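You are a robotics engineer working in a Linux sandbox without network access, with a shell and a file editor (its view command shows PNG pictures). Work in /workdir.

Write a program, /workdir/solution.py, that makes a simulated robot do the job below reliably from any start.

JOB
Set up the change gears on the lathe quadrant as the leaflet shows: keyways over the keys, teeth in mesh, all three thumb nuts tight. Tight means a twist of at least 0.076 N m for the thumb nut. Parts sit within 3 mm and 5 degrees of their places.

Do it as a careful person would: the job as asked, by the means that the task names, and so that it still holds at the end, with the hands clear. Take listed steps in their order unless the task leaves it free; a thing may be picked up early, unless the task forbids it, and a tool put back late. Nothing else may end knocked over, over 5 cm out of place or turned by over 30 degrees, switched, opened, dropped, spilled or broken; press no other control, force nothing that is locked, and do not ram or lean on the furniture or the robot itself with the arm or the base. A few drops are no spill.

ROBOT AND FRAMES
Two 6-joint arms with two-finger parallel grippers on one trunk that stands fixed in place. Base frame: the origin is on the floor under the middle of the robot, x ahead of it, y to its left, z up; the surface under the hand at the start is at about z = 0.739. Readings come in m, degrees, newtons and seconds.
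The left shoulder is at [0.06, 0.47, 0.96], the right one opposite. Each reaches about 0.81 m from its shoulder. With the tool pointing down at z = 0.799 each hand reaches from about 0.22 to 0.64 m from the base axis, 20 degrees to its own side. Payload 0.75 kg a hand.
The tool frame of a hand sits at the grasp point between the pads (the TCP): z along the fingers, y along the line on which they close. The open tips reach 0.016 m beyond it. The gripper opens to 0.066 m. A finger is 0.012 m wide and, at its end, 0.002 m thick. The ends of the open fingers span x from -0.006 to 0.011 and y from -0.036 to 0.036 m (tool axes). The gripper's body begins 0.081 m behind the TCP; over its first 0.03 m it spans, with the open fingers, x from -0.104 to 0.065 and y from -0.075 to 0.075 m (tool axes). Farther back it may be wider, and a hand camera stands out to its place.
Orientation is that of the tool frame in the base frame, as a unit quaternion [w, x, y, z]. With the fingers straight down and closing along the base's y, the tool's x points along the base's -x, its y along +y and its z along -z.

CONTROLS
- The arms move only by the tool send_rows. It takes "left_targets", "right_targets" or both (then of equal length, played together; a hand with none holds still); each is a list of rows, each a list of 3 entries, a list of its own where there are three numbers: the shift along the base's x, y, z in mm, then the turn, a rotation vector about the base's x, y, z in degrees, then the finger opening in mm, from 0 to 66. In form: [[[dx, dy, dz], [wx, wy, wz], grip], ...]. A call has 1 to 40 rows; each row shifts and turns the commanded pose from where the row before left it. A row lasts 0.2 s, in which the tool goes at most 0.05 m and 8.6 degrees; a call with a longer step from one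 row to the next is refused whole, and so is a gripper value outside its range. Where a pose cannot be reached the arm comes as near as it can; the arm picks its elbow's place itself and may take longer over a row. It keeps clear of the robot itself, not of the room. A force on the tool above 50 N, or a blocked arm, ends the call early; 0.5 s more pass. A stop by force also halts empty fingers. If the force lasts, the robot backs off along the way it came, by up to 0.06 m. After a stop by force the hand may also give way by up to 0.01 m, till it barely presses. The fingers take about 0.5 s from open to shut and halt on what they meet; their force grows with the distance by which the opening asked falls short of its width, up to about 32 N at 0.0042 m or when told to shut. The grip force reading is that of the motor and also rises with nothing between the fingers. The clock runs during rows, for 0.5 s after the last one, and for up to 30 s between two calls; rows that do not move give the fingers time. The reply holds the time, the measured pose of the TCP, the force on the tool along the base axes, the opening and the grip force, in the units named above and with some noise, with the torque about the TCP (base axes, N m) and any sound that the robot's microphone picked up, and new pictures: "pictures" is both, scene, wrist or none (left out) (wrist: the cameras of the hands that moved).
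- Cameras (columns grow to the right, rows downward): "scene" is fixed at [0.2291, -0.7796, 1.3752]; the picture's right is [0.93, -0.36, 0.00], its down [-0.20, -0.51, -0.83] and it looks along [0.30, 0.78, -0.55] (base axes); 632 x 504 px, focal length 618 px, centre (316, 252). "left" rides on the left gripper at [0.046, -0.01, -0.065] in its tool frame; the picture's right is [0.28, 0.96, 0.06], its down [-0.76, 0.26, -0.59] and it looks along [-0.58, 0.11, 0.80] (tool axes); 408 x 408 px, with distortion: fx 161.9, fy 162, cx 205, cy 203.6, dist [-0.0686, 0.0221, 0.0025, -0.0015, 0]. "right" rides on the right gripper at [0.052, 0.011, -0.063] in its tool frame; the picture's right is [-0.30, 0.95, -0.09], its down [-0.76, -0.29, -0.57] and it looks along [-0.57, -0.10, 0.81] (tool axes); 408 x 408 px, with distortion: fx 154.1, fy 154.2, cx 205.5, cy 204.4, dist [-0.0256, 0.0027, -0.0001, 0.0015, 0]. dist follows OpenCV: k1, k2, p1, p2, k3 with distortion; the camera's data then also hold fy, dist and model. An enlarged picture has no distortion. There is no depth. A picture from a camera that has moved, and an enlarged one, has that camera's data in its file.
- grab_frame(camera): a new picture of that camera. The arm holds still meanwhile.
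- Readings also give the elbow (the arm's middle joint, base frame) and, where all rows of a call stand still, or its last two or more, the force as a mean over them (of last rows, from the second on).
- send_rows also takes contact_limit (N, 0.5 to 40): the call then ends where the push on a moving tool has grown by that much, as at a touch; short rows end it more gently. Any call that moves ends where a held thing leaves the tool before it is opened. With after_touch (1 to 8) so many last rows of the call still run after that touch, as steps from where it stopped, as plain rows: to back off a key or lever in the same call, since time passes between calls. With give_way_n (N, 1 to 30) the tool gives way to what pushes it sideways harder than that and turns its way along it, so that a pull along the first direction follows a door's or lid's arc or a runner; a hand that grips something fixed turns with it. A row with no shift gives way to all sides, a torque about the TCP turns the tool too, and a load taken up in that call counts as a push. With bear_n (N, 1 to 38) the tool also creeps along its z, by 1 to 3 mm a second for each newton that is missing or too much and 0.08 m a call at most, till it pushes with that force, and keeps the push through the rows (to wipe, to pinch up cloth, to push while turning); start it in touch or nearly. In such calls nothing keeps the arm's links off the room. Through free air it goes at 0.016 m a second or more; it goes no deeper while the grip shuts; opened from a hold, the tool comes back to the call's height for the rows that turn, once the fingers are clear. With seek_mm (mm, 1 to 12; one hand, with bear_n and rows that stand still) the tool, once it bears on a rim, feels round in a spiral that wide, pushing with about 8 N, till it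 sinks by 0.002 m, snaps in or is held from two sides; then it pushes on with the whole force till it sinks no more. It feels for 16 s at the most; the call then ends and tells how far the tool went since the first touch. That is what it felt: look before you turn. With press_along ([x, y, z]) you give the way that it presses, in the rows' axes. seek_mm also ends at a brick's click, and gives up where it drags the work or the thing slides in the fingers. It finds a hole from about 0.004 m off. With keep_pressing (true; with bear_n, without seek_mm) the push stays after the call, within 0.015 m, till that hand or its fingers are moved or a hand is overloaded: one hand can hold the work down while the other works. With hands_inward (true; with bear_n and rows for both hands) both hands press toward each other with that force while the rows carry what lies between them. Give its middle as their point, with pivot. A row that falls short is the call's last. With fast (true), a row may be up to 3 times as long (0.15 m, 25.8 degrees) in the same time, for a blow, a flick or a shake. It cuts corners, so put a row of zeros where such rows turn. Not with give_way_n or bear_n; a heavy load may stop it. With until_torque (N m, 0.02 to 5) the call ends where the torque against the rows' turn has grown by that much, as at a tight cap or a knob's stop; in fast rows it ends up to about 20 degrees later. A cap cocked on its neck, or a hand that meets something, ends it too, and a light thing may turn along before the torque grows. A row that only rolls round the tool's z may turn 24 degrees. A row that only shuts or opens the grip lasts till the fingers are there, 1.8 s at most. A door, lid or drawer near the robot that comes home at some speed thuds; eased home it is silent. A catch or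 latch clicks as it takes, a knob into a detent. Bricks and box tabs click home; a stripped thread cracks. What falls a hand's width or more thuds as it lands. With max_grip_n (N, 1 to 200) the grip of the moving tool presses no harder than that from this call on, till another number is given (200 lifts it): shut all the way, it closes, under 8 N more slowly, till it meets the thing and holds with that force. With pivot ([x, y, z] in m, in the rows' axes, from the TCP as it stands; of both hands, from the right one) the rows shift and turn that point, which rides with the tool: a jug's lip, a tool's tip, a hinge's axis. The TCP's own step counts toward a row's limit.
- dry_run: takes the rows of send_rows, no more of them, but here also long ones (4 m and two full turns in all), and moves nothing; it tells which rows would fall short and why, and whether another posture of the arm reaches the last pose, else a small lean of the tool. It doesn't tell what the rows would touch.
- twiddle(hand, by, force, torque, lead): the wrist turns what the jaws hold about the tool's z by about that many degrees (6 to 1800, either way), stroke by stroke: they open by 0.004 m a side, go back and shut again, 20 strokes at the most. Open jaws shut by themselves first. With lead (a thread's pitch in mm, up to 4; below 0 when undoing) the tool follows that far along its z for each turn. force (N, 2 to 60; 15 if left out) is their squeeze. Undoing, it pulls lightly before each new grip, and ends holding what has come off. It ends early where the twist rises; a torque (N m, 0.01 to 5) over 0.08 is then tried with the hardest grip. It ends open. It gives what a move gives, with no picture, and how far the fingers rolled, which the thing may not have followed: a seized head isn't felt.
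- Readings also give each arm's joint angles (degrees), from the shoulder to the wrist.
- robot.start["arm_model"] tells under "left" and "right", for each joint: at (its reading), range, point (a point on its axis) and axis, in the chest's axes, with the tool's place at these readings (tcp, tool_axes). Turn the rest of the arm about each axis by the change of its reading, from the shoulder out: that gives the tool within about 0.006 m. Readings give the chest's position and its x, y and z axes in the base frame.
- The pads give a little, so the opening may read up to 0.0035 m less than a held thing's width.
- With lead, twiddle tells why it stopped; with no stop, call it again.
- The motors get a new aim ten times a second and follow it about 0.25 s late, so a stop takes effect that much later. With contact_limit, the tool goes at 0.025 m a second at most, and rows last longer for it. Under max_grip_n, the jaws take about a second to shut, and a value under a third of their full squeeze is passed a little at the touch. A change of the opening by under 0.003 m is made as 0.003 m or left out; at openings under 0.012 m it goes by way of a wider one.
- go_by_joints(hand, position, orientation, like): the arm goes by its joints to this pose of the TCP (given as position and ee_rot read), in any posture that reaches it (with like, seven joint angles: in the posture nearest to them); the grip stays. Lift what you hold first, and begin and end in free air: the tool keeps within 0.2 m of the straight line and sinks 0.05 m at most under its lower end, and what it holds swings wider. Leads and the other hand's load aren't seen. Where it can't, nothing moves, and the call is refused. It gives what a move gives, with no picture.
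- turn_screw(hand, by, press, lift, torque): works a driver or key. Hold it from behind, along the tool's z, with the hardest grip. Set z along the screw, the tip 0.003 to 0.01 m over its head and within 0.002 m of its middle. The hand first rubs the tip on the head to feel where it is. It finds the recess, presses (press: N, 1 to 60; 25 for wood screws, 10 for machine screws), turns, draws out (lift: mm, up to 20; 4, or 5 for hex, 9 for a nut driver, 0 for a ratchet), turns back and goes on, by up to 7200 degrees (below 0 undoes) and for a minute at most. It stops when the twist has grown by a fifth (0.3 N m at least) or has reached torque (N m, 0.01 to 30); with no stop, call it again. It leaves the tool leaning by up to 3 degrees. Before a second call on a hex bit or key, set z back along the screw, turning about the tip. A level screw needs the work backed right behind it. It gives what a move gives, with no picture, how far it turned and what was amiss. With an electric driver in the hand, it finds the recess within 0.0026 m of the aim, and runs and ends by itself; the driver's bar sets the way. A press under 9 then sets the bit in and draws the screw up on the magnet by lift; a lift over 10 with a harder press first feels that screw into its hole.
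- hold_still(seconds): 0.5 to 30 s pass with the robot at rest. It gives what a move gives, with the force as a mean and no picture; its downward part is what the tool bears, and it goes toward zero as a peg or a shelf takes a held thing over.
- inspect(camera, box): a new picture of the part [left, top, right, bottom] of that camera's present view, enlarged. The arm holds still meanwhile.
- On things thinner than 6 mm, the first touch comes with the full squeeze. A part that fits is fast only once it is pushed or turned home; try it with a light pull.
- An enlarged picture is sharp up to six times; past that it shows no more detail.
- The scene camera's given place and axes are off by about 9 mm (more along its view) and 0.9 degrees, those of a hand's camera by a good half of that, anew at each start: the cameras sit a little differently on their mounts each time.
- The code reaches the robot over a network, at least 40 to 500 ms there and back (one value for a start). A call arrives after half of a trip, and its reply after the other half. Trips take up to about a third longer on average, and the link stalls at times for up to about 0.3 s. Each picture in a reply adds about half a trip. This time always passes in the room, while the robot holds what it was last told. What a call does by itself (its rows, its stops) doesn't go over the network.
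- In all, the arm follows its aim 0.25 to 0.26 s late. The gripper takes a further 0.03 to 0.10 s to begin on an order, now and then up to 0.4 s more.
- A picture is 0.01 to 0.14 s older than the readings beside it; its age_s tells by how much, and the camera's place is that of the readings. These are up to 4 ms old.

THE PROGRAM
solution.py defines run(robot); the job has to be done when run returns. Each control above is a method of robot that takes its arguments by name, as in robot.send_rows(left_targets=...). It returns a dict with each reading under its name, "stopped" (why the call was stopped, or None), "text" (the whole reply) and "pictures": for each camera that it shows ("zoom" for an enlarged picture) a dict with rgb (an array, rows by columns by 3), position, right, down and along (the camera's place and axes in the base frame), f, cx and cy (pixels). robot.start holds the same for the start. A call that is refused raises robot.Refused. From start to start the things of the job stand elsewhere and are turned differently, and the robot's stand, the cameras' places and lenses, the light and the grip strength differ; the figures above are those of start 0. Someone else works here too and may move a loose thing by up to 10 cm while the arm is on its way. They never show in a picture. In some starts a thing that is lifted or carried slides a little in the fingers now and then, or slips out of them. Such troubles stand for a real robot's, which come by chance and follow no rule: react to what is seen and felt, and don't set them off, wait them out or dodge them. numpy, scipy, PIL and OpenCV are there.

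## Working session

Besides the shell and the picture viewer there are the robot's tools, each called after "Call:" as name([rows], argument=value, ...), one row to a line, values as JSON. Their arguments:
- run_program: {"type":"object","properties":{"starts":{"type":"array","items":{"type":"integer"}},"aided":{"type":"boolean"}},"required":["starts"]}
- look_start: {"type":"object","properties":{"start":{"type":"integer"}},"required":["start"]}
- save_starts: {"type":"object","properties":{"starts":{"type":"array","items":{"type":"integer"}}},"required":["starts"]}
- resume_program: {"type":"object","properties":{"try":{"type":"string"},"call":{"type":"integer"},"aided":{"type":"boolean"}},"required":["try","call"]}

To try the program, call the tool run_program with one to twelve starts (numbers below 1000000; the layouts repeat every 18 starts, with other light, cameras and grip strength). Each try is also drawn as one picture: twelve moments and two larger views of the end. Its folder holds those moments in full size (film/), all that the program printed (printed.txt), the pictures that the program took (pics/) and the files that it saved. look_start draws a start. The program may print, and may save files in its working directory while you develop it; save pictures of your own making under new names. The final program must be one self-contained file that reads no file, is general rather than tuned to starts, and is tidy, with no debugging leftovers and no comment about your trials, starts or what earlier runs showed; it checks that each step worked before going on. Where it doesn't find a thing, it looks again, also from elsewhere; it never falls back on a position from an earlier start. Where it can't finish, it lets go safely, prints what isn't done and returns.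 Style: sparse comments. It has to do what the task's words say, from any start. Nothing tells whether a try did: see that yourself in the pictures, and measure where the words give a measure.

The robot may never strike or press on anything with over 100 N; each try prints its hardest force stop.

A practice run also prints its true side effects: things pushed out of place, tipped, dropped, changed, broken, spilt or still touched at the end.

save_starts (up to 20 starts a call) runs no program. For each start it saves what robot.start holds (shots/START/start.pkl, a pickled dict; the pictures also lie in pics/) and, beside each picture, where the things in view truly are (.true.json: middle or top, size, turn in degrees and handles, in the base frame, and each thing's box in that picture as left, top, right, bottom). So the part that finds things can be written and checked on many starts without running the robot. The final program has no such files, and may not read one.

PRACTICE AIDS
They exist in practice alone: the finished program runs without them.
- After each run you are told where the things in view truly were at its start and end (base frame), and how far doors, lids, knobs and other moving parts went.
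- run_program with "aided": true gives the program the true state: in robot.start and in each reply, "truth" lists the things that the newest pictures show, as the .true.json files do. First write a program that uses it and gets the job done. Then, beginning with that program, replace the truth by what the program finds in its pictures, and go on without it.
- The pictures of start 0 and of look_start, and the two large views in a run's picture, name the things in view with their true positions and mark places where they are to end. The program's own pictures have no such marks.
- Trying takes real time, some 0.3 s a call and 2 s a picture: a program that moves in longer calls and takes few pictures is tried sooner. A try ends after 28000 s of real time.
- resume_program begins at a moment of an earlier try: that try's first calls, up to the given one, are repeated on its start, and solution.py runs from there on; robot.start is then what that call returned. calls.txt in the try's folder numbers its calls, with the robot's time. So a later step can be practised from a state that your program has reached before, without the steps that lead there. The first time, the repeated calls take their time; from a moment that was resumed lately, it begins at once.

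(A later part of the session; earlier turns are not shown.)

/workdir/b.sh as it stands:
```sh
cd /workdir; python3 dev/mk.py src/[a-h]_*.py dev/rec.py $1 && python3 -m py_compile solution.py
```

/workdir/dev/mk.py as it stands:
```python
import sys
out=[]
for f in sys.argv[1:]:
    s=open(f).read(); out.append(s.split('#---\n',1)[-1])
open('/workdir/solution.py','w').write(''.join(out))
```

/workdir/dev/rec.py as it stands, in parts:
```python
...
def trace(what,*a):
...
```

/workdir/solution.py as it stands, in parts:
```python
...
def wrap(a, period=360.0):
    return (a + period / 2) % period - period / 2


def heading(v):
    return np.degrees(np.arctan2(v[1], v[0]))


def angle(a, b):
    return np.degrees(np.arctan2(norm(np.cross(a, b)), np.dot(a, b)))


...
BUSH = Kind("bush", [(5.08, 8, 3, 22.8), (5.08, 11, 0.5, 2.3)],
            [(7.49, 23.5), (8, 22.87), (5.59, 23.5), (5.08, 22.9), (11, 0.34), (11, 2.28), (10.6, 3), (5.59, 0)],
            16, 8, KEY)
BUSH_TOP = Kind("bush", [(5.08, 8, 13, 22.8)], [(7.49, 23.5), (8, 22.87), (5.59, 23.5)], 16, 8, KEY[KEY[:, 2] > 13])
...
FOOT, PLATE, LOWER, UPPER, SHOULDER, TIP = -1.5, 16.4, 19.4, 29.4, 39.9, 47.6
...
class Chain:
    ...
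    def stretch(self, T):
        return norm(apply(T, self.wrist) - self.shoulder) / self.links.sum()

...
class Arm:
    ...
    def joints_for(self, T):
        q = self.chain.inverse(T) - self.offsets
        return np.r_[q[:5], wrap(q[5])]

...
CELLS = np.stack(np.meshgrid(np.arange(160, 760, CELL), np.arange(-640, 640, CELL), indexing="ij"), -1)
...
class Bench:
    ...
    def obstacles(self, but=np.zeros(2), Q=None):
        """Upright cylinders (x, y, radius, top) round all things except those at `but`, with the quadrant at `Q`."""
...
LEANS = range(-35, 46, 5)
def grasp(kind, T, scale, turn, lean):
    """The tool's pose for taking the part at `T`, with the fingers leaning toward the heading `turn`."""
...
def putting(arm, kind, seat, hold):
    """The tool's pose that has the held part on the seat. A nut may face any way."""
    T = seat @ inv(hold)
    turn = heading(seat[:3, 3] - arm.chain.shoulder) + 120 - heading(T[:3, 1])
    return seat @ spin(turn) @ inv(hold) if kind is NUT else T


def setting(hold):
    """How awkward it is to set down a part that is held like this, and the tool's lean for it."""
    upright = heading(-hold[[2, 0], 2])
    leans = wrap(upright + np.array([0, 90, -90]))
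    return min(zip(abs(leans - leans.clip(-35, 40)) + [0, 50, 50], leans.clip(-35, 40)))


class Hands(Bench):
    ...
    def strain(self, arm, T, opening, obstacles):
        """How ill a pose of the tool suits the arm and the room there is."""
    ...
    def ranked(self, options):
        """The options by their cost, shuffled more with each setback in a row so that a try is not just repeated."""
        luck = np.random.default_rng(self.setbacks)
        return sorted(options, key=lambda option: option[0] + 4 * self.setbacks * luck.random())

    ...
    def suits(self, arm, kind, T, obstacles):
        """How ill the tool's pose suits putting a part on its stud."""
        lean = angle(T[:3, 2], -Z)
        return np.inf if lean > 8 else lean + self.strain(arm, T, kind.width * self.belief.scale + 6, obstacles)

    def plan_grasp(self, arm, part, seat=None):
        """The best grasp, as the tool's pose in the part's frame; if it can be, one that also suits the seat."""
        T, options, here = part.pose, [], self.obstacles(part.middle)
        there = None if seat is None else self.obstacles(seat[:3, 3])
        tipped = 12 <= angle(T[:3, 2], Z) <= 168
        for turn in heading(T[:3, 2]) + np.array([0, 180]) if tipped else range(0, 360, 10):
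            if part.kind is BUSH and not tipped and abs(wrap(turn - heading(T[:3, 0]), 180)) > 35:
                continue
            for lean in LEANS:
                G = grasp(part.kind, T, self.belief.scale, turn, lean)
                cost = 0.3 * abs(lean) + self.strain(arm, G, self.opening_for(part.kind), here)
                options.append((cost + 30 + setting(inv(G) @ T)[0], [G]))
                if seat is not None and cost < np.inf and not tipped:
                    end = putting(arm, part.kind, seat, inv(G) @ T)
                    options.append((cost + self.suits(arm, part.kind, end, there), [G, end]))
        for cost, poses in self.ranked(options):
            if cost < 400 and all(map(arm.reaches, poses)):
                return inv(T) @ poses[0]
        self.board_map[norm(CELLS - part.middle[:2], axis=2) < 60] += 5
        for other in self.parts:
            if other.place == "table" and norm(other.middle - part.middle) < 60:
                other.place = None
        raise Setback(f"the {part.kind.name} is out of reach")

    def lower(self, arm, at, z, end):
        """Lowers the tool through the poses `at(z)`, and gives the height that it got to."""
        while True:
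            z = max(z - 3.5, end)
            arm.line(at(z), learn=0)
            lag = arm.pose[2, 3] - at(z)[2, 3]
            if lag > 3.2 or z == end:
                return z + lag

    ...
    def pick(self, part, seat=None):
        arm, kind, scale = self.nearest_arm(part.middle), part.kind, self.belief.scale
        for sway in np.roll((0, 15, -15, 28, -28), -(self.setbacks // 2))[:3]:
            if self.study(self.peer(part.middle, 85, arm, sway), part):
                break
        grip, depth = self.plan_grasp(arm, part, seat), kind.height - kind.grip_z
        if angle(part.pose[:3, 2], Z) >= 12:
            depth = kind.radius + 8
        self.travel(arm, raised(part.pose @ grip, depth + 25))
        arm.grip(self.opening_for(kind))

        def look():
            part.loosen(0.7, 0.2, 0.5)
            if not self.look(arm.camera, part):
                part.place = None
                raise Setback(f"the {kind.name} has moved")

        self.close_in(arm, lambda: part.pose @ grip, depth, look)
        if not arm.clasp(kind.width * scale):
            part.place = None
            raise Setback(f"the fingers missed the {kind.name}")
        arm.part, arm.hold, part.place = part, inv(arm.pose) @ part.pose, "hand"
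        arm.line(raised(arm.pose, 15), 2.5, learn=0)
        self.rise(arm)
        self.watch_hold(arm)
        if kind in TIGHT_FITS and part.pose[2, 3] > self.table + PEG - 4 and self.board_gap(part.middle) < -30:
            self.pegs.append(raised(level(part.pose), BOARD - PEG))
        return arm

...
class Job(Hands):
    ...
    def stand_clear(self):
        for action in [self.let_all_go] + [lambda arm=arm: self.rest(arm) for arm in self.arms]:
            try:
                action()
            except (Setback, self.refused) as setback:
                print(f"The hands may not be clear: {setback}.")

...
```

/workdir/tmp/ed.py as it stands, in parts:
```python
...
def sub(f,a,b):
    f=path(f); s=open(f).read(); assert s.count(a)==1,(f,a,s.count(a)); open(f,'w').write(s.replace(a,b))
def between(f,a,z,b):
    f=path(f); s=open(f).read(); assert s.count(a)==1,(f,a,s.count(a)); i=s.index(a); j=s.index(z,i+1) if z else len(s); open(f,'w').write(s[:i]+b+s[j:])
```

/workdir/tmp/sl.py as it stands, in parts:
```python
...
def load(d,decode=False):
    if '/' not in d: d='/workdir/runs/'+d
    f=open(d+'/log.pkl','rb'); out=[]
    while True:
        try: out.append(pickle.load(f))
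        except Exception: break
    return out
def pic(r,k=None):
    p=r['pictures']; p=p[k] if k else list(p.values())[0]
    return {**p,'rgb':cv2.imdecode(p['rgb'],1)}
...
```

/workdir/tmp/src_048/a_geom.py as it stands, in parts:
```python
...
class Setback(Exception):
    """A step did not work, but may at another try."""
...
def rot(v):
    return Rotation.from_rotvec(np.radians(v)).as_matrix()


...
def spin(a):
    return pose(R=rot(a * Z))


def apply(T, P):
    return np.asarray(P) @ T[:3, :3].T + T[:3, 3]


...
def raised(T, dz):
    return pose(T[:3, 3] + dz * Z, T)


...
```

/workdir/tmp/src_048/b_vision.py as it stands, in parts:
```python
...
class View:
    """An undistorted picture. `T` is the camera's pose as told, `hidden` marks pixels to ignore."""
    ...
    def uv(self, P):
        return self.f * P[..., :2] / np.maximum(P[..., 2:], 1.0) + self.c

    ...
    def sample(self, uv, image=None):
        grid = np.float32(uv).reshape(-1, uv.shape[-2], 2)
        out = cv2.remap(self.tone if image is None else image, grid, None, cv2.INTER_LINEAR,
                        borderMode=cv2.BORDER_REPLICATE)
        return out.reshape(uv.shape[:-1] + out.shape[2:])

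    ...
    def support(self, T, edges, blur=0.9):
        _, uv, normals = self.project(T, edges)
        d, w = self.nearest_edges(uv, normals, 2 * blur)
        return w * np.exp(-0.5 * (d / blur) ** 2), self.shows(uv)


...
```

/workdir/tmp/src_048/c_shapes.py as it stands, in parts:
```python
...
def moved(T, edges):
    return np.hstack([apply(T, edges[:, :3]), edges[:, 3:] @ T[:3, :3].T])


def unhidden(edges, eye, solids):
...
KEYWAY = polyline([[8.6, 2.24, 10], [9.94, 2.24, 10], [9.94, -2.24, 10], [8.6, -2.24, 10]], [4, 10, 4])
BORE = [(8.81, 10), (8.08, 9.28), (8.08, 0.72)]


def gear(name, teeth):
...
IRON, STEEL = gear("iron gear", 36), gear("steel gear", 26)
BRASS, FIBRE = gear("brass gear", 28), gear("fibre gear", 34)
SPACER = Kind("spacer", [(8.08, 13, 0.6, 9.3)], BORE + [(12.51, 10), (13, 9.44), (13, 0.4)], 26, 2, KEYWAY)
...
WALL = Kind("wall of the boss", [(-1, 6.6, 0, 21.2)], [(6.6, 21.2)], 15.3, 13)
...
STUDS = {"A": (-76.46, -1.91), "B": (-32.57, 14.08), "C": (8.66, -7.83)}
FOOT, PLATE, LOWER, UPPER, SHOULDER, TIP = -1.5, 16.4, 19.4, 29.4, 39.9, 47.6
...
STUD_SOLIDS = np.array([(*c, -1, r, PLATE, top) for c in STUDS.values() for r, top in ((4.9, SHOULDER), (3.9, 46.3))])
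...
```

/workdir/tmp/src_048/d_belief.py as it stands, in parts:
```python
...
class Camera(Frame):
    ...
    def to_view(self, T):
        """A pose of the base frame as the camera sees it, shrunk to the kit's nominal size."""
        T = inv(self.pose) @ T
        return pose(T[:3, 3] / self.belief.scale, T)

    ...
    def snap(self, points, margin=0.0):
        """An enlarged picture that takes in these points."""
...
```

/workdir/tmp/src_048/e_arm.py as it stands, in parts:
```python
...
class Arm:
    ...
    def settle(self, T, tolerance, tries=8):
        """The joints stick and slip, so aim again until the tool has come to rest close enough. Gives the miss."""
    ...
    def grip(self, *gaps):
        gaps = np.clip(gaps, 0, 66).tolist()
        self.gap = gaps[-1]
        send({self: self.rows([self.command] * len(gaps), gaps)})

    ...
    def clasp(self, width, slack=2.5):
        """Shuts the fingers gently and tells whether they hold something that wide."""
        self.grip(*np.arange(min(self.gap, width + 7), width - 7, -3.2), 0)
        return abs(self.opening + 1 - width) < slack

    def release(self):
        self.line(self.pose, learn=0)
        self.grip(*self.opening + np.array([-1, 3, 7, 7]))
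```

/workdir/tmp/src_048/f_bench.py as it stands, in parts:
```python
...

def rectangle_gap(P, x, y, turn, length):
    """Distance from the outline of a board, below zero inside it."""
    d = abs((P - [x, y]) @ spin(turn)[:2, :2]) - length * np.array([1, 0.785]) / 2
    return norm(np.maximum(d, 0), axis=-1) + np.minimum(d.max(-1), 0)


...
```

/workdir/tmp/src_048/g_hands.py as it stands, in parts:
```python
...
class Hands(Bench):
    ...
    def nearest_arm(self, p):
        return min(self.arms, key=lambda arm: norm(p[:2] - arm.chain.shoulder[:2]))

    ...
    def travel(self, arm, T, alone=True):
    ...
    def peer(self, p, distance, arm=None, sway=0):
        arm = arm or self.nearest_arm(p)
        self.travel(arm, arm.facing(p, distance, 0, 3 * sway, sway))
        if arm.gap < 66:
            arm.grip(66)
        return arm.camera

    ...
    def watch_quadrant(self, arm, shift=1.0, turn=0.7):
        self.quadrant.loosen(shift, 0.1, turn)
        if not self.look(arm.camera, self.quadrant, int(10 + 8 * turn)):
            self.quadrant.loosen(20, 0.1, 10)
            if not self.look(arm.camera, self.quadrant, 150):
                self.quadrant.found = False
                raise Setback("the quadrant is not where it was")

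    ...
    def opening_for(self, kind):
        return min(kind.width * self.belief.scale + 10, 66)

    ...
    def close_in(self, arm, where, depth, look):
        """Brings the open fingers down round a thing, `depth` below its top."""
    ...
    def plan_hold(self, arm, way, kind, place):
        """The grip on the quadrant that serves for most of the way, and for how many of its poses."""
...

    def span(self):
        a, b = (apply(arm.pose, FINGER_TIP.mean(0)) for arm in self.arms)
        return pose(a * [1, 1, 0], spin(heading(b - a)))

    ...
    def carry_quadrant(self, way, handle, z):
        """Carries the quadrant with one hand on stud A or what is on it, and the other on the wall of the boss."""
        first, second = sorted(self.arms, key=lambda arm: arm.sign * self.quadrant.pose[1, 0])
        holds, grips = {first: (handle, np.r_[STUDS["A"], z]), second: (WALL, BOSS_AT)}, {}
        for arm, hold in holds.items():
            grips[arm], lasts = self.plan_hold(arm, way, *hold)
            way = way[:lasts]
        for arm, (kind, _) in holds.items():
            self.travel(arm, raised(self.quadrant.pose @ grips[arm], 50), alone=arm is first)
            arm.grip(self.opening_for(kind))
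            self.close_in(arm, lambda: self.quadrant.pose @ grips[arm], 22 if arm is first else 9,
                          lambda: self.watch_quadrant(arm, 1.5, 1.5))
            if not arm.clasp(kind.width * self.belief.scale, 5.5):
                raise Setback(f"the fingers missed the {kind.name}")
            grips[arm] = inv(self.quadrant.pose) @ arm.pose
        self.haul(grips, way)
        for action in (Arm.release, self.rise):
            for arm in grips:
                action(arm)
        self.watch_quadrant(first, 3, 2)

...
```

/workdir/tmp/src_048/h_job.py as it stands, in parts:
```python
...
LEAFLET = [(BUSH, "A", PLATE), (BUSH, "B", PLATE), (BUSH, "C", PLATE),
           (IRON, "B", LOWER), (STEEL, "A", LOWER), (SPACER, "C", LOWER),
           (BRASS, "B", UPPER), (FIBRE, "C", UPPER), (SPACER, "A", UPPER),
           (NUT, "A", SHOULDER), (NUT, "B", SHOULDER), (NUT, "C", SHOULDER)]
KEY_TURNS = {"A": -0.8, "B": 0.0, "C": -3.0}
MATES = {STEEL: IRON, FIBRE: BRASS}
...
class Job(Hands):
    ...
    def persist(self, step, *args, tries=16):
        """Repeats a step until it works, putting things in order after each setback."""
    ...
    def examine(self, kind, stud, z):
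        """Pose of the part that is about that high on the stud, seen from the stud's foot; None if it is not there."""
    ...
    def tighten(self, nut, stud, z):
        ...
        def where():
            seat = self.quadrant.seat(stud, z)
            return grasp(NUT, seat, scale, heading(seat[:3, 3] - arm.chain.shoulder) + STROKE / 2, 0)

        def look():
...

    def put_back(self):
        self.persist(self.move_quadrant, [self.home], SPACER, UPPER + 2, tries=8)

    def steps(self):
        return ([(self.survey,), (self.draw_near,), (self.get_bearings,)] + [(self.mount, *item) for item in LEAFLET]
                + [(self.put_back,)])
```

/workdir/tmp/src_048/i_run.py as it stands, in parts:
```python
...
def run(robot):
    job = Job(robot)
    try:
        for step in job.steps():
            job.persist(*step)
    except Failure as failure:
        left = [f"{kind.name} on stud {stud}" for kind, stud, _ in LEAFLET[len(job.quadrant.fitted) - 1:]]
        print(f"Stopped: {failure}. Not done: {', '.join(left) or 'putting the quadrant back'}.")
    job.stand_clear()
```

View /workdir/tmp/a.png

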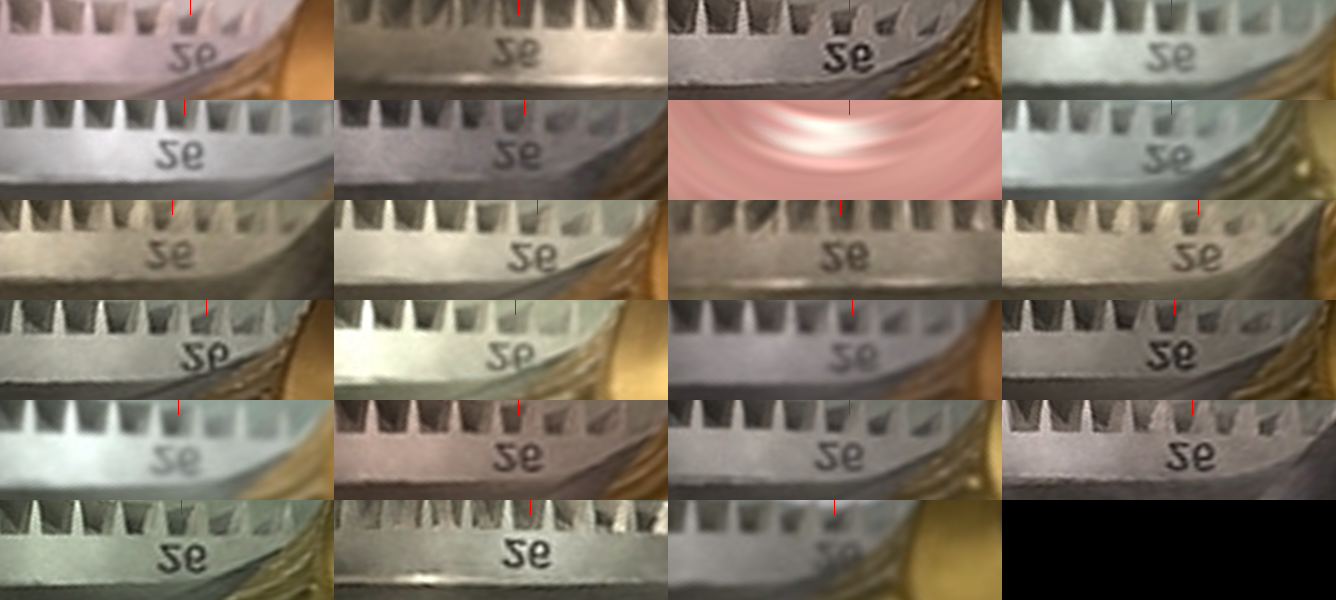

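```bash
cd /workdir/tmp && cat ../src/a_geom.py | grep -A3 'def rot\|def around\|def apply' ; cat > tz4.py <<'E'
from sl import *
from f_bench import *
from h_job import LEAFLET
D=pickle.load(open('tz.pkl','rb'))
solids=np.vstack([STUD_SOLIDS]+[k.solids+[*STUDS[s],0,0,z,z] for k,s,z in LEAFLET])
def stamped(view,T):
    turns=np.arange(-40,40,0.25)
    P=np.r_[STUDS["A"],LOWER+9.7]-np.linspace(14.3,16.7,9)[:,None,None]*rot(turns[:,None]*Z)[:,:,1]
    ink=cv2.morphologyEx(view.sample(view.uv(apply(T,P)))[...,0],cv2.MORPH_BLACKHAT,np.ones((1,25)))
    at,ink=unhidden(np.dstack([P,turns+0*ink,ink]).reshape(-1,5),inv(T)[:3,3],solids+[0,0,0,.6,0,0])[:,3:].T
    scores=np.exp(-((at-turns[:,None])/8)**4)@ink
    return turns[scores.argmax()],scores.max(),np.median(scores)
for run,n,r,f,tr in D:
    v=View(pic(r)); a,s,m=stamped(v,f['T']); print('%s %.1f %.0f/%.1f'%(run[-2:],a-tr['steel'],s,m),end=' | ')
E
python3 tz4.py
```

```text
def rot(v):
    return Rotation.from_rotvec(np.radians(v)).as_matrix()


def rotvec(R):
    return np.degrees(Rotation.from_matrix(R[:3, :3]).as_rotvec())


--
def apply(T, P):
    return np.asarray(P) @ T[:3, :3].T + T[:3, 3]


--
def around(p, r):
    return p + np.array(list(itertools.product((-1, 1), repeat=3))) * r


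26 -0.2 13/0.5 | 26 0.0 15/0.3 | 27 -3.0 9/0.7 | 27 -3.8 11/1.1 | 36 -0.2 30/0.6 | 36 -0.8 28/0.3 | 39 0.0 16/0.7 | 39 0.0 13/0.9 | 40 -1.8 18/1.2 | 40 -1.5 23/1.3 | 42 -2.2 15/0.7 | 42 -2.8 16/0.1 | 43 -2.8 16/0.5 | 43 -40.0 0/0.0 | 46 -2.8 15/0.3 | 46 -1.8 11/0.4 | 48 -1.8 15/1.6 | 48 -1.8 15/1.2 | 50 -2.8 23/0.5 | 50 -2.0 18/0.6 | 51 -0.5 17/1.9 | 51 1.0 15/1.6 | 48 -1.5 15/1.2 | 48 -1.2 16/1.1 | 49 -0.2 30/0.4 | 49 -0.8 22/0.6 | 53 -2.5 18/0.5 | 53 -2.5 16/0.1 | 54 0.2 11/0.4 | 54 0.2 12/0.3 | 55 -0.5 27/0.5 | 55 -1.2 23/0.8 | 56 -2.0 12/0.3 | 56 -1.0 10/0.7 | 57 0.0 23/0.9 | 57 -0.8 18/0.4 | 58 -2.5 18/0.9 | 58 -3.5 20/0.6 | 59 -1.2 32/2.1 | 59 -1.5 29/1.3 | 62 0.0 33/0.8 | 62 0.0 30/0.5 | 63 -1.8 14/2.6 | 63 -2.0 38/2.5 | 65 -0.5 6/0.4 | 65 0.2 5/0.0 | 
```

```bash
cd /workdir && cat tmp/ed.py && cat > tmp/e1.py <<'E'
from ed import *
sub('f','''def rectangle_gap(''','''def stamped_turn(view, T):
    """The turn of the steel gear at `T` when its keyway is covered: by its stamped number, then by its teeth."""
    eye, cover, turns = inv(T)[:3, 3], [(0, 0, -1, SPACER.radius + 0.6, 10, 35)], np.arange(-40, 40, 0.25)
    P = 9.7 * Z + np.linspace(14.3, 16.7, 9)[:, None, None] * (rot((turns[:, None] + STAMP_TURN) * Z) @ X)
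    ink = cv2.morphologyEx(view.sample(view.uv(apply(T, P)))[..., 0], cv2.MORPH_BLACKHAT, np.ones((1, 25)))
    at, ink = unhidden(np.dstack([P, np.tile(turns, (len(P), 1)), ink]).reshape(-1, 5), eye, cover)[:, 3:].T
    inked = np.exp(-((at - turns[:, None]) / 8) ** 4) @ ink
    rough = turns[inked.argmax()] if inked.max() > 4 * np.median(inked) else 0
    return max(rough + np.arange(-6.5, 7, 0.5),
               key=lambda turn: view.support(T, unhidden(moved(spin(turn), STEEL.marks), eye, cover))[0].sum())


def rectangle_gap(''')
sub('c','''BORE = [(8.81, 10), (8.08, 9.28), (8.08, 0.72)]
''','''BORE = [(8.81, 10), (8.08, 9.28), (8.08, 0.72)]
STAMP_TURN = -91  # from a gear's keyway to its number
''')
sub('g','''    def span(self):''','''    def take_hold(self, arm, kind, grip, alone=True):
        """Grips the quadrant or a part on it. Gives the tool's pose in the quadrant's frame."""
        self.travel(arm, raised(self.quadrant.pose @ grip, 50), alone)
        arm.grip(self.opening_for(kind))
        self.close_in(arm, lambda: self.quadrant.pose @ grip, 9 if kind is WALL else 22,
                      lambda: self.watch_quadrant(arm, 1.5, 1.5))
        if not arm.clasp(kind.width * self.belief.scale, 5.5):
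            raise Setback(f"the fingers missed the {kind.name}")
        return inv(self.quadrant.pose) @ arm.pose

    def span(self):''')
sub('g','''            self.travel(arm, raised(self.quadrant.pose @ grips[arm], 50), alone=arm is first)
            arm.grip(self.opening_for(kind))
            self.close_in(arm, lambda: self.quadrant.pose @ grips[arm], 22 if arm is first else 9,
                          lambda: self.watch_quadrant(arm, 1.5, 1.5))
            if not arm.clasp(kind.width * self.belief.scale, 5.5):
                raise Setback(f"the fingers missed the {kind.name}")
            grips[arm] = inv(self.quadrant.pose) @ arm.pose
''','''            grips[arm] = self.take_hold(arm, kind, grips[arm], alone=arm is first)
''')
sub('h','KEY_TURNS = {"A": -0.8, "B": 0.0, "C": -3.0}','KEY_TURNS = {"A": 0.6, "B": -1.0, "C": -2.2}')
sub('h','''    def put_back(self):
        self.persist(self.move_quadrant, [self.home], SPACER, UPPER + 2, tries=8)

    def steps(self):
        return ([(self.survey,), (self.draw_near,), (self.get_bearings,)] + [(self.mount, *item) for item in LEAFLET]
                + [(self.put_back,)])''','''    def put_back(self):
        self.persist(self.move_quadrant, [self.home], SPACER, UPPER + 2, tries=8)

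    def key_turn(self, kind, stud, z):
        if stud != "A":
            self.examine(kind, stud, z)
            return self.keys[stud]
        camera = self.peer(self.quadrant.seat(stud, SHOULDER)[:3, 3], 85)
        self.watch_quadrant(camera.arm, 2.5, 2)
        seat = self.quadrant.seat(stud, LOWER)
        return stamped_turn(camera.snap(apply(seat, STEEL.points), 15), camera.to_view(seat))

    def line_up(self, kind, stud, z):
        """The gears run free. Where their keys have strayed from the leaflet's drawing, turns them back."""
        for _ in range(3 - self.setbacks):
            by = KEY_TURNS[stud] - self.key_turn(kind, stud, z)
            trace("LINE", stud, by, [(t["name"][6:8], t["yaw"]) for t in RB.last.get("truth", []) if t["name"].endswith(("gear", "quadrant"))])
            if abs(by) < 2.3:
                return
            arm = self.nearest_arm(self.quadrant.seat(stud, z)[:3, 3])
            self.take_hold(arm, kind, self.plan_hold(arm, [self.quadrant.pose], kind, np.r_[STUDS[stud], z + 1.5])[0])
            axis = self.quadrant.seat(stud, z)
            arm.settle(axis @ spin(by) @ inv(axis) @ arm.pose, 0.4, 3)
            arm.release()

    def steps(self):
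        mounts, last_gear = [(self.mount, *item) for item in LEAFLET], LEAFLET.index((FIBRE, "C", UPPER))
        mounts[last_gear:last_gear] = [(self.line_up, BRASS, "B", UPPER), (self.line_up, SPACER, "C", LOWER)]
        return [(self.survey,), (self.draw_near,), (self.get_bearings,), *mounts, (self.put_back,),
                (self.line_up, SPACER, "A", UPPER)]''')
sub('i',"'putting the quadrant back'","'putting the quadrant back in order'")
E
cd tmp && python3 e1.py && cd .. && sh b.sh && cat r.sh && sed -n 1,60p dev/rec.py | grep -n 'LAST\|RESUME\|SCRIPT'; grep CK runs/048_start54/out.txt | tail -7; grep -c . runs/048_start49/calls.txt
```

```text
import glob
def path(f): return glob.glob(f'/workdir/src/{f}_*.py')[0] if len(f)==1 else '/workdir/'+f
def sub(f,a,b):
    f=path(f); s=open(f).read(); assert s.count(a)==1,(f,a,s.count(a)); open(f,'w').write(s.replace(a,b))
def between(f,a,z,b):
    f=path(f); s=open(f).read(); assert s.count(a)==1,(f,a,s.count(a)); i=s.index(a); j=s.index(z,i+1) if z else len(s); open(f,'w').write(s[:i]+b+s[j:])
# r.sh RUN CALL [script] : build a solution that resumes from a checkpoint
cd /workdir; sh b.sh $3; echo "RESUME=('$1',$2)" >> solution.py; [ -n "$4" ] && echo "$4" >> solution.py; true
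535 CK 9 mount brass gear B 29.4
609 CK 10 mount fibre gear C 29.4
688 CK 11 mount spacer A 29.4
734 CK 12 mount thumb nut A 39.9
965 CK 13 mount thumb nut B 39.9
1169 CK 14 mount thumb nut C 39.9
1427 CK 15 put_back
1409
```

```bash
cd /workdir && grep -n 'LAST\b\|^RESUME\|SCRIPT' dev/rec.py | head -4 | cut -c1-120; sh b.sh && cat >> solution.py <<'E'
RESUME={54:('048_start54',609),49:('048_start49',1361),48:('048_start48',1578)}[START]
def SCRIPT(J):
    for step in J.steps()[10:13] if START==54 else J.steps()[-2:]: J.persist(*step)
    J.stand_clear()
E
```

```text
67:JOB=None; STEP=0; RESUME=None; MAXSET=20; NSET=0; LAST=99; SCRIPT=None
87:        if SCRIPT: STEP=first; SCRIPT(JOB)
89:            for STEP,step in list(enumerate(JOB.steps()))[first:LAST+1]:
```

Call:
resume_program(try="048_start54", call=609, aided=true)

```text
start 54: the program ran to its end; ended at 1404 s after 95 calls; force stops 0; side effects: none; picture: runs/050_start54/film.png
truly, at the start (base frame, m): lathe quadrant middle [0.55, 0.023, 0.765], turned -81.0 degrees; keyed bush middle [0.62, 0.425, 0.763], turned -94.0 degrees; keyed bush middle [0.436, 0.304, 0.763], turned 60.0 degrees; keyed bush middle [0.465, 0.25, 0.763], turned 175.0 degrees; small steel gear middle [0.619, -0.295, 0.764], turned -100.0 degrees; large iron gear middle [0.626, -0.396, 0.764], turned 123.0 degrees; small brass gear middle [0.617, 0.378, 0.764], turned -93.0 degrees; large fibre gear middle [0.617, 0.278, 0.764], turned -58.0 degrees; gear spacer middle [0.537, 0.328, 0.764], turned 180.0 degrees; gear spacer middle [0.542, -0.351, 0.764], turned -176.0 degrees; thumb nut middle [0.462, -0.278, 0.758], turned -136.0 degrees; thumb nut middle [0.627, -0.218, 0.746], turned -31.0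 degrees; thumb nut middle [0.471, -0.201, 0.746], turned -59.0 degrees; gear parts board middle [0.547, 0.328, 0.751], turned -90.0 degrees
truly, at the end (base frame, m): lathe quadrant middle [0.293, -0.031, 0.765], turned -81.0 degrees; keyed bush middle [0.286, -0.041, 0.77], turned -75.0 degrees; keyed bush middle [0.303, 0.005, 0.77], turned -81.0 degrees; keyed bush middle [0.279, 0.049, 0.77], turned -83.0 degrees; small steel gear middle [0.279, 0.048, 0.766], turned -83.0 degrees; large iron gear middle [0.303, 0.005, 0.766], turned -81.0 degrees; small brass gear middle [0.303, 0.006, 0.777], turned -82.0 degrees; large fibre gear middle [0.286, -0.041, 0.777], turned -75.0 degrees; gear spacer middle [0.537, 0.328, 0.764], turned 180.0 degrees; thumb nut middle [0.462, -0.278, 0.758], turned -136.0 degrees; thumb nut middle [0.627, -0.218, 0.746], turned -31.0 degrees; thumb nut middle [0.471, -0.201, 0.746], turned -59.0 degrees; gear parts board middle [0.552, -0.35, 0.751], turned -86.0 degrees; gear parts board middle [0.547, 0.328, 0.751], turned -90.0 degrees; brown postal box left front ear middle [0.277, -0.762, 0.74], turned to 0.0 degrees (shut 90.0, open 0.0); brown postal box left side middle [0.369, -0.757, 0.74], turned to 0.0 degrees (shut 90.0, open 0.0)
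truly, parts that move: brown postal box left front ear turns from 90 (shut) to 0 (open) degrees: 0 at the start, 0 to 0 on the way, 0 at the end; brown postal box left side turns from 90 (shut) to 0 (open) degrees: 0 at the start, 0 to 0 on the way, 0 at the end; brown postal box left lid wing turns from 90 (shut) to 0 (open) degrees: 0 at the start, 0 to 0 on the way, 0 at the end
```

Call:
resume_program(try="048_start49", call=1361, aided=true)

```text
start 49: the program ran to its end; ended at 2325 s after 56 calls; force stops 0; side effects: none; picture: runs/051_start49/film.png
truly, at the start (base frame, m): lathe quadrant middle [0.46, -0.097, 0.77], turned -80.0 degrees; keyed bush middle [0.532, 0.307, 0.769], turned 11.0 degrees; keyed bush middle [0.589, 0.346, 0.756], turned -118.0 degrees; keyed bush middle [0.503, 0.153, 0.769], turned 90.0 degrees; small steel gear middle [0.606, -0.307, 0.77], turned -175.0 degrees; large iron gear middle [0.595, -0.41, 0.77], turned 132.0 degrees; small brass gear middle [0.66, 0.248, 0.77], turned 166.0 degrees; large fibre gear middle [0.647, 0.146, 0.77], turned -175.0 degrees; gear spacer middle [0.572, 0.207, 0.77], turned 173.0 degrees; gear spacer middle [0.519, -0.349, 0.77], turned 174.0 degrees; thumb nut middle [0.433, -0.279, 0.764], turned 20.0 degrees; thumb nut middle [0.396, -0.485, 0.751], turned 104.0 degrees; thumb nut middle [0.674, -0.342, 0.764], turned -112.0 degrees; gear parts board middle [0.529, -0.35, 0.756], turned -96.0 degrees; gear parts board middle [0.582, 0.206, 0.756], turned -97.0 degrees; gear leaflet middle [0.804, -0.096, 0.876], turned -95.0 degrees
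truly, at the end (base frame, m): lathe quadrant middle [0.46, -0.094, 0.77], turned -81.0 degrees; keyed bush middle [0.47, -0.057, 0.775], turned -86.0 degrees; keyed bush middle [0.453, -0.104, 0.775], turned -84.0 degrees; keyed bush middle [0.445, -0.014, 0.775], turned -75.0 degrees; small steel gear middle [0.445, -0.015, 0.771], turned -74.0 degrees; large iron gear middle [0.469, -0.058, 0.771], turned -85.0 degrees; small brass gear middle [0.469, -0.057, 0.782], turned -85.0 degrees; large fibre gear middle [0.453, -0.104, 0.782], turned -82.0 degrees; gear spacer middle [0.445, -0.015, 0.782], turned -73.0 degrees; thumb nut middle [0.445, -0.014, 0.796], turned 130.0 degrees; thumb nut middle [0.469, -0.057, 0.796], turned -120.0 degrees; thumb nut middle [0.454, -0.104, 0.796], turned 73.0 degrees; gear parts board middle [0.529, -0.35, 0.756], turned -96.0 degrees; brown postal box left side middle [0.253, -0.789, 0.745], turned to 0.0 degrees (shut 90.0, open 0.0); brown postal box left front ear middle [0.162, -0.781, 0.745], turned to 0.0 degrees (shut 90.0, open 0.0); gear parts board middle [0.581, 0.206, 0.756], turned -97.0 degrees
truly, parts that move: brown postal box left side turns from 90 (shut) to 0 (open) degrees: 0 at the start, 0 to 0 on the way, 0 at the end; brown postal box left front ear turns from 90 (shut) to 0 (open) degrees: 0 at the start, 0 to 0 on the way, 0 at the end; brown postal box left lid wing turns from 90 (shut) to 0 (open) degrees: 0 at the start, 0 to 0 on the way, 0 at the end; brown postal box left back ear turns from 90 (shut) to 0 (open) degrees: 0 at the start, 0 to 0 on the way, 0 at the end
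```

```bash
cd /workdir && grep -E 'LINE|SETBACK|CRASH|Error|EXAM|DONE|File' runs/050_start54/out.txt runs/051_start49/out.txt | cut -c18-220; tail -12 runs/051_start49/out.txt | cut -c1-200
```

```text
out.txt:612 EXAMINE brass gear B [-0.6 -0.6 30.6 -0.   0.3 -0.7] F0 q-81 bus 303,5 758 y0 t0|bra 303,5 771 y-1 t0
out.txt:612 LINE B -0.31 [('qu', -81.0), ('st', -83.0), ('ir', -81.0), ('br', -82.0), ('fi', -58.0)]
out.txt:615 EXAMINE spacer C [-0.1 -0.1 20.3  0.1  0.1 -4. ] F0 q-81 bus 287,-41 758 y5 t0|spa 287,-41 761 y6 t0
out.txt:615 LINE C 1.84 [('qu', -81.0), ('st', -83.0), ('ir', -81.0), ('br', -82.0), ('fi', -58.0)]
out.txt:618 EXAMINE brass gear B [ 0.  -0.2 29.3  0.2 -0.  -0.6] F0 q-81 bus 303,5 758 y0 t0|bra 303,5 771 y-1 t0
out.txt:621 EXAMINE bush C [-0.8 -0.5 17.6 -0.3  0.6  5.8] F0 q-81 bus 287,-41 758 y5 t0|spa 287,-41 761 y6 t0
out.txt:670 EXAMINE brass gear B [ 0.1  0.1 29.4  0.1 -0.2 -0.1] F0 q-81 bus 303,5 758 y0 t0|bra 303,6 771 y-1 t0
out.txt:673 EXAMINE fibre gear C [-1.  -0.7 31.3  0.   0.2  7.1] F0 q-81 bus 286,-41 758 y6 t0|fib 286,-41 771 y7 t0
out.txt:700 EXAMINE brass gear B [-0.1 -0.1 29.6 -0.1 -0.  -0.3] F0 q-81 bus 303,5 758 y0 t0|bra 303,6 771 y-1 t0
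out.txt:703 EXAMINE fibre gear C [-1.1 -0.7 31.2 -0.1  0.2  6.4] F0 q-81 bus 286,-41 758 y6 t0|fib 286,-41 771 y6 t0
out.txt:704 DONE
out.txt:1414 LINE A -5.90 [('qu', -81.0), ('st', -74.0), ('ir', -85.0), ('br', -85.0), ('fi', -82.0)]
out.txt:1414 CRASH Traceback (most recent call last):
out.txt:  File "solution.py", line 1974, in run
out.txt:  File "solution.py", line 1984, in SCRIPT
out.txt:  File "solution.py", line 1596, in persist
out.txt:  File "solution.py", line 1879, in line_up
out.txt:  File "solution.py", line 1511, in plan_hold
    for step in J.steps()[10:13] if START==54 else J.steps()[-2:]: J.persist(*step)
                                                                   ~~~~~~~~~^^^^^^^
  File "solution.py", line 1596, in persist
    return step(*args)
  File "solution.py", line 1879, in line_up
    self.take_hold(arm, kind, self.plan_hold(arm, [self.quadrant.pose], kind, np.r_[STUDS[stud], z + 1.5])[0])
                              ~~~~~~~~~~~~~~^^^^^^^^^^^^^^^^^^^^^^^^^^^^^^^^^^^^^^^^^^^^^^^^^^^^^^^^^^^^^^
  File "solution.py", line 1511, in plan_hold
    raise Failure("the quadrant is out of reach")
<run_path>.Failure: the quadrant is out of reach

1417 time 363.32
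```

```bash
cd /workdir && cat > tmp/e1.py <<'E'
from ed import *
between('g','    def plan_grasp(','    def lower(','''    def plan_grasp(self, arm, kind, T, seat=None):
        """The best grasp of the part at `T`, as the tool's pose in its frame; if it can be, one that suits the seat."""
        middle, options = apply(T, kind.height / 2 * Z), []
        here, there = self.obstacles(middle), None if seat is None else self.obstacles(seat[:3, 3])
        tipped = 12 <= angle(T[:3, 2], Z) <= 168
        for turn in heading(T[:3, 2]) + np.array([0, 180]) if tipped else range(0, 360, 10):
            if kind is BUSH and not tipped and abs(wrap(turn - heading(T[:3, 0]), 180)) > 35:
                continue
            for lean in LEANS:
                G = grasp(kind, T, self.belief.scale, turn, lean)
                cost = 0.3 * abs(lean) + self.strain(arm, G, self.opening_for(kind), here)
                options.append((cost + 30 + setting(inv(G) @ T)[0], [G]))
                if seat is not None and cost < np.inf and not tipped:
                    end = putting(arm, kind, seat, inv(G) @ T)
                    options.append((cost + self.suits(arm, kind, end, there), [G, end]))
        for cost, poses in self.ranked(options):
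            if cost < 400 and all(map(arm.reaches, poses)):
                trace("plan", kind.name, arm.side, cost, [(round(angle(G[:3, 2], -Z)), round(arm.chain.stretch(G), 2), round(arm.joints_for(G)[5])) for G in poses])
                return inv(T) @ poses[0]
        self.board_map[norm(CELLS - middle[:2], axis=2) < 60] += 5
        for other in self.parts:
            if other.place == "table" and norm(other.middle - middle) < 60:
                other.place = None
        raise Setback(f"the {kind.name} is out of reach")

''')
sub('g','self.plan_grasp(arm, part, seat)','self.plan_grasp(arm, kind, part.pose, seat)')
between('h','    def key_turn(','    def steps(','''    def key_turn(self, stud):
        """Which way the key on the stud points, by what shows it best when the stack is lined up."""
        if stud != "A":
            self.examine(*{"B": (BRASS, stud, UPPER), "C": (BUSH_TOP, stud, PLATE)}[stud])
            return self.keys[stud]
        camera = self.peer(self.quadrant.seat(stud, SHOULDER)[:3, 3], 85)
        self.watch_quadrant(camera.arm, 2.5, 2)
        seat = self.quadrant.seat(stud, LOWER)
        return stamped_turn(camera.snap(apply(seat, STEEL.points), 15), camera.to_view(seat))

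    def line_up(self, kind, stud, z):
        """The gears run free. Where a key has strayed from the leaflet's drawing, turns it back by this part."""
        for _ in range(3 - self.setbacks):
            by = KEY_TURNS[stud] - self.key_turn(stud)
            trace("LINE", stud, by, [(t["name"][6:8], t["yaw"]) for t in RB.last.get("truth", []) if t["name"].endswith(("gear", "quadrant", "nut"))])
            if abs(by) < 2.3:
                return
            arm, seat = self.working, self.quadrant.seat(stud, z + 1.5)
            self.take_hold(arm, kind, inv(self.quadrant.pose) @ seat @ self.plan_grasp(arm, kind, seat))
            arm.settle(self.quadrant.seat(stud, z, by) @ inv(self.quadrant.seat(stud, z)) @ arm.pose, 0.4, 3)
            arm.release()

''')
E
cd tmp && python3 e1.py && cd .. && cat > tmp/res.txt <<'E'
RESUME={54:('048_start54',609),49:('048_start49',1361),48:('048_start48',1578),63:('048_start63',1426)}[START]
def SCRIPT(J):
    if START==54: KEY_TURNS['B']=-7; J.persist(*J.steps()[10]); KEY_TURNS['B']=-1
    for step in J.steps()[10:13] if START==54 else J.steps()[-2:]: J.persist(*step)
    if START!=54:
        for KEY_TURNS['A'] in (12,-12,0.6): J.persist(*step)
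    J.stand_clear()
E
sh b.sh && cat tmp/res.txt >> solution.py
```

```text
(no output)
```

Call:
resume_program(try="048_start49", call=1361, aided=true)

```text
start 49: the program ran to its end; ended at 2575 s after 226 calls; force stops 0; side effects: none; picture: runs/052_start49/film.png
truly, at the start (base frame, m): lathe quadrant middle [0.46, -0.097, 0.77], turned -80.0 degrees; keyed bush middle [0.532, 0.307, 0.769], turned 11.0 degrees; keyed bush middle [0.589, 0.346, 0.756], turned -118.0 degrees; keyed bush middle [0.503, 0.153, 0.769], turned 90.0 degrees; small steel gear middle [0.606, -0.307, 0.77], turned -175.0 degrees; large iron gear middle [0.595, -0.41, 0.77], turned 132.0 degrees; small brass gear middle [0.66, 0.248, 0.77], turned 166.0 degrees; large fibre gear middle [0.647, 0.146, 0.77], turned -175.0 degrees; gear spacer middle [0.572, 0.207, 0.77], turned 173.0 degrees; gear spacer middle [0.519, -0.349, 0.77], turned 174.0 degrees; thumb nut middle [0.433, -0.279, 0.764], turned 20.0 degrees; thumb nut middle [0.396, -0.485, 0.751], turned 104.0 degrees; thumb nut middle [0.674, -0.342, 0.764], turned -112.0 degrees; gear parts board middle [0.529, -0.35, 0.756], turned -96.0 degrees; gear parts board middle [0.582, 0.206, 0.756], turned -97.0 degrees; gear leaflet middle [0.804, -0.096, 0.876], turned -95.0 degrees
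truly, at the end (base frame, m): lathe quadrant middle [0.456, -0.093, 0.77], turned -81.0 degrees; small steel gear middle [0.441, -0.013, 0.771], turned -83.0 degrees; large iron gear middle [0.465, -0.056, 0.771], turned -78.0 degrees; small brass gear middle [0.465, -0.056, 0.782], turned -79.0 degrees; large fibre gear middle [0.449, -0.103, 0.782], turned -86.0 degrees; gear spacer middle [0.441, -0.013, 0.782], turned -81.0 degrees; thumb nut middle [0.441, -0.013, 0.796], turned 131.0 degrees; thumb nut middle [0.465, -0.056, 0.796], turned -119.0 degrees; thumb nut middle [0.45, -0.103, 0.796], turned 73.0 degrees; gear parts board middle [0.529, -0.35, 0.756], turned -96.0 degrees; brown postal box left side middle [0.253, -0.789, 0.745], turned to 0.0 degrees (shut 90.0, open 0.0); brown postal box left front ear middle [0.162, -0.781, 0.745], turned to 0.0 degrees (shut 90.0, open 0.0); gear parts board middle [0.581, 0.206, 0.756], turned -97.0 degrees; brown postal box left back ear middle [0.343, -0.797, 0.745], turned to 0.0 degrees (shut 90.0, open 0.0)
truly, parts that move: brown postal box left side turns from 90 (shut) to 0 (open) degrees: 0 at the start, 0 to 0 on the way, 0 at the end; brown postal box left front ear turns from 90 (shut) to 0 (open) degrees: 0 at the start, 0 to 0 on the way, 0 at the end; brown postal box left back ear turns from 90 (shut) to 0 (open) degrees: 0 at the start, 0 to 0 on the way, 0 at the end
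```

Call:
resume_program(try="048_start54", call=609, aided=true)

```text
start 54: the program ran to its end; ended at 1500 s after 151 calls; force stops 0; side effects: none; picture: runs/053_start54/film.png
truly, at the start (base frame, m): lathe quadrant middle [0.55, 0.023, 0.765], turned -81.0 degrees; keyed bush middle [0.62, 0.425, 0.763], turned -94.0 degrees; keyed bush middle [0.436, 0.304, 0.763], turned 60.0 degrees; keyed bush middle [0.465, 0.25, 0.763], turned 175.0 degrees; small steel gear middle [0.619, -0.295, 0.764], turned -100.0 degrees; large iron gear middle [0.626, -0.396, 0.764], turned 123.0 degrees; small brass gear middle [0.617, 0.378, 0.764], turned -93.0 degrees; large fibre gear middle [0.617, 0.278, 0.764], turned -58.0 degrees; gear spacer middle [0.537, 0.328, 0.764], turned 180.0 degrees; gear spacer middle [0.542, -0.351, 0.764], turned -176.0 degrees; thumb nut middle [0.462, -0.278, 0.758], turned -136.0 degrees; thumb nut middle [0.627, -0.218, 0.746], turned -31.0 degrees; thumb nut middle [0.471, -0.201, 0.746], turned -59.0 degrees; gear parts board middle [0.547, 0.328, 0.751], turned -90.0 degrees
truly, at the end (base frame, m): lathe quadrant middle [0.293, -0.031, 0.765], turned -81.0 degrees; keyed bush middle [0.286, -0.041, 0.77], turned -85.0 degrees; keyed bush middle [0.303, 0.005, 0.77], turned -85.0 degrees; keyed bush middle [0.279, 0.049, 0.77], turned -79.0 degrees; small steel gear middle [0.28, 0.048, 0.766], turned -79.0 degrees; large iron gear middle [0.303, 0.005, 0.766], turned -85.0 degrees; small brass gear middle [0.302, 0.006, 0.777], turned -83.0 degrees; large fibre gear middle [0.286, -0.041, 0.777], turned -84.0 degrees; gear spacer middle [0.537, 0.328, 0.764], turned 180.0 degrees;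 gear spacer middle [0.286, -0.041, 0.766], turned -84.0 degrees; thumb nut middle [0.462, -0.278, 0.758], turned -136.0 degrees; thumb nut middle [0.627, -0.218, 0.746], turned -31.0 degrees; thumb nut middle [0.471, -0.201, 0.746], turned -59.0 degrees; gear parts board middle [0.552, -0.35, 0.751], turned -86.0 degrees; gear parts board middle [0.547, 0.328, 0.751], turned -90.0 degrees; brown postal box left front ear middle [0.277, -0.762, 0.74], turned to 0.0 degrees (shut 90.0, open 0.0)
truly, parts that move: brown postal box left front ear turns from 90 (shut) to 0 (open) degrees: 0 at the start, 0 to 0 on the way, 0 at the end; brown postal box left side turns from 90 (shut) to 0 (open) degrees: 0 at the start, 0 to 0 on the way, 0 at the end
```

```bash
cd /workdir; grep -E 'LINE|SETBACK|CRASH|Error|DONE|File|plan' runs/052_start49/out.txt runs/053_start54/out.txt | cut -c26-220 | tr -d "'(),"
```

```text
1414 LINE A -5.40 [qu -81.0 st -75.0 ir -85.0 br -85.0 fi -82.0 nu 131.0 nu -119.0 nu 73.0]
1414 plan spacer right 34.66 [15 0.91 -36]
1435 LINE A -4.15 [qu -81.0 st -77.0 ir -84.0 br -84.0 fi -82.0 nu 131.0 nu -119.0 nu 73.0]
1435 plan spacer right 34.66 [15 0.91 -36]
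1458 LINE A 1.10 [qu -81.0 st -82.0 ir -80.0 br -80.0 fi -83.0 nu 131.0 nu -119.0 nu 73.0]
1461 LINE A 12.25 [qu -81.0 st -82.0 ir -80.0 br -80.0 fi -83.0 nu 131.0 nu -119.0 nu 73.0]
1461 plan spacer right 34.66 [15 0.91 -36]
1480 LINE A 5.25 [qu -81.0 st -75.0 ir -84.0 br -84.0 fi -82.0 nu 131.0 nu -119.0 nu 73.0]
1480 plan spacer right 34.66 [15 0.91 -36]
1501 LINE A 1.25 [qu -81.0 st -71.0 ir -86.0 br -86.0 fi -81.0 nu 131.0 nu -119.0 nu 73.0]
1504 LINE A -22.75 [qu -81.0 st -71.0 ir -86.0 br -86.0 fi -81.0 nu 131.0 nu -119.0 nu 73.0]
1504 plan spacer right 34.66 [15 0.91 -36]
1525 LINE A -5.50 [qu -81.0 st -88.0 ir -76.0 br -77.0 fi -85.0 nu 131.0 nu -119.0 nu 73.0]
1525 plan spacer right 34.66 [15 0.91 -36]
1544 LINE A -0.50 [qu -81.0 st -93.0 ir -73.0 br -75.0 fi -87.0 nu 131.0 nu -119.0 nu 73.0]
1547 LINE A 11.60 [qu -81.0 st -93.0 ir -73.0 br -75.0 fi -87.0 nu 131.0 nu -119.0 nu 73.0]
1547 plan spacer right 34.66 [15 0.91 -36]
1568 LINE A 4.35 [qu -81.0 st -85.0 ir -77.0 br -78.0 fi -87.0 nu 131.0 nu -119.0 nu 73.0]
1568 plan spacer right 34.66 [15 0.91 -36]
1586 LINE A 1.35 [qu -81.0 st -83.0 ir -78.0 br -79.0 fi -86.0 nu 131.0 nu -119.0 nu 73.0]
1587 DONE
612 LINE B -6.36 [qu -81.0 st -83.0 ir -81.0 br -82.0 fi -58.0 nu -136.0 nu -31.0 nu -59.0]
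612 plan brass gear left 30.00 [0 0.87 1]
630 LINE B -0.37 [qu -81.0 st -79.0 ir -86.0 br -88.0 fi -58.0 nu -136.0 nu -31.0 nu -59.0]
633 LINE B 5.67 [qu -81.0 st -79.0 ir -86.0 br -88.0 fi -58.0 nu -136.0 nu -31.0 nu -59.0]
633 plan brass gear left 30.00 [0 0.87 1]
655 LINE B 0.29 [qu -81.0 st -79.0 ir -85.0 br -83.0 fi -58.0 nu -136.0 nu -31.0 nu -59.0]
658 LINE C -8.08 [qu -81.0 st -79.0 ir -85.0 br -83.0 fi -58.0 nu -136.0 nu -31.0 nu -59.0]
658 plan spacer left 31.57 [5 0.9 -16]
676 LINE C -0.86 [qu -81.0 st -79.0 ir -85.0 br -83.0 fi -58.0 nu -136.0 nu -31.0 nu -59.0]
684 plan fibre gear left 17.71 [5 0.96 -34 5 0.9 -11]
760 DONE
```

```bash
cd /workdir && cat > tmp/e1.py <<'E'
from ed import *
sub('h','''            arm.settle(self.quadrant.seat(stud, z, by) @ inv(self.quadrant.seat(stud, z)) @ arm.pose, 0.4, 3)
''','''            seat = self.quadrant.seat(stud, z)
            arm.settle(seat @ spin(by + KEY_PLAY * np.sign(by)) @ inv(seat) @ arm.pose, 0.4, 3)
''')
sub('h','KEY_TURNS = {"A": 0.6, "B": -1.0, "C": -2.2}','KEY_TURNS, KEY_PLAY = {"A": 0.6, "B": -1.0, "C": -2.2}, 1.2')
E
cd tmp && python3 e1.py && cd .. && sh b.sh
```

```text
(no output)
```

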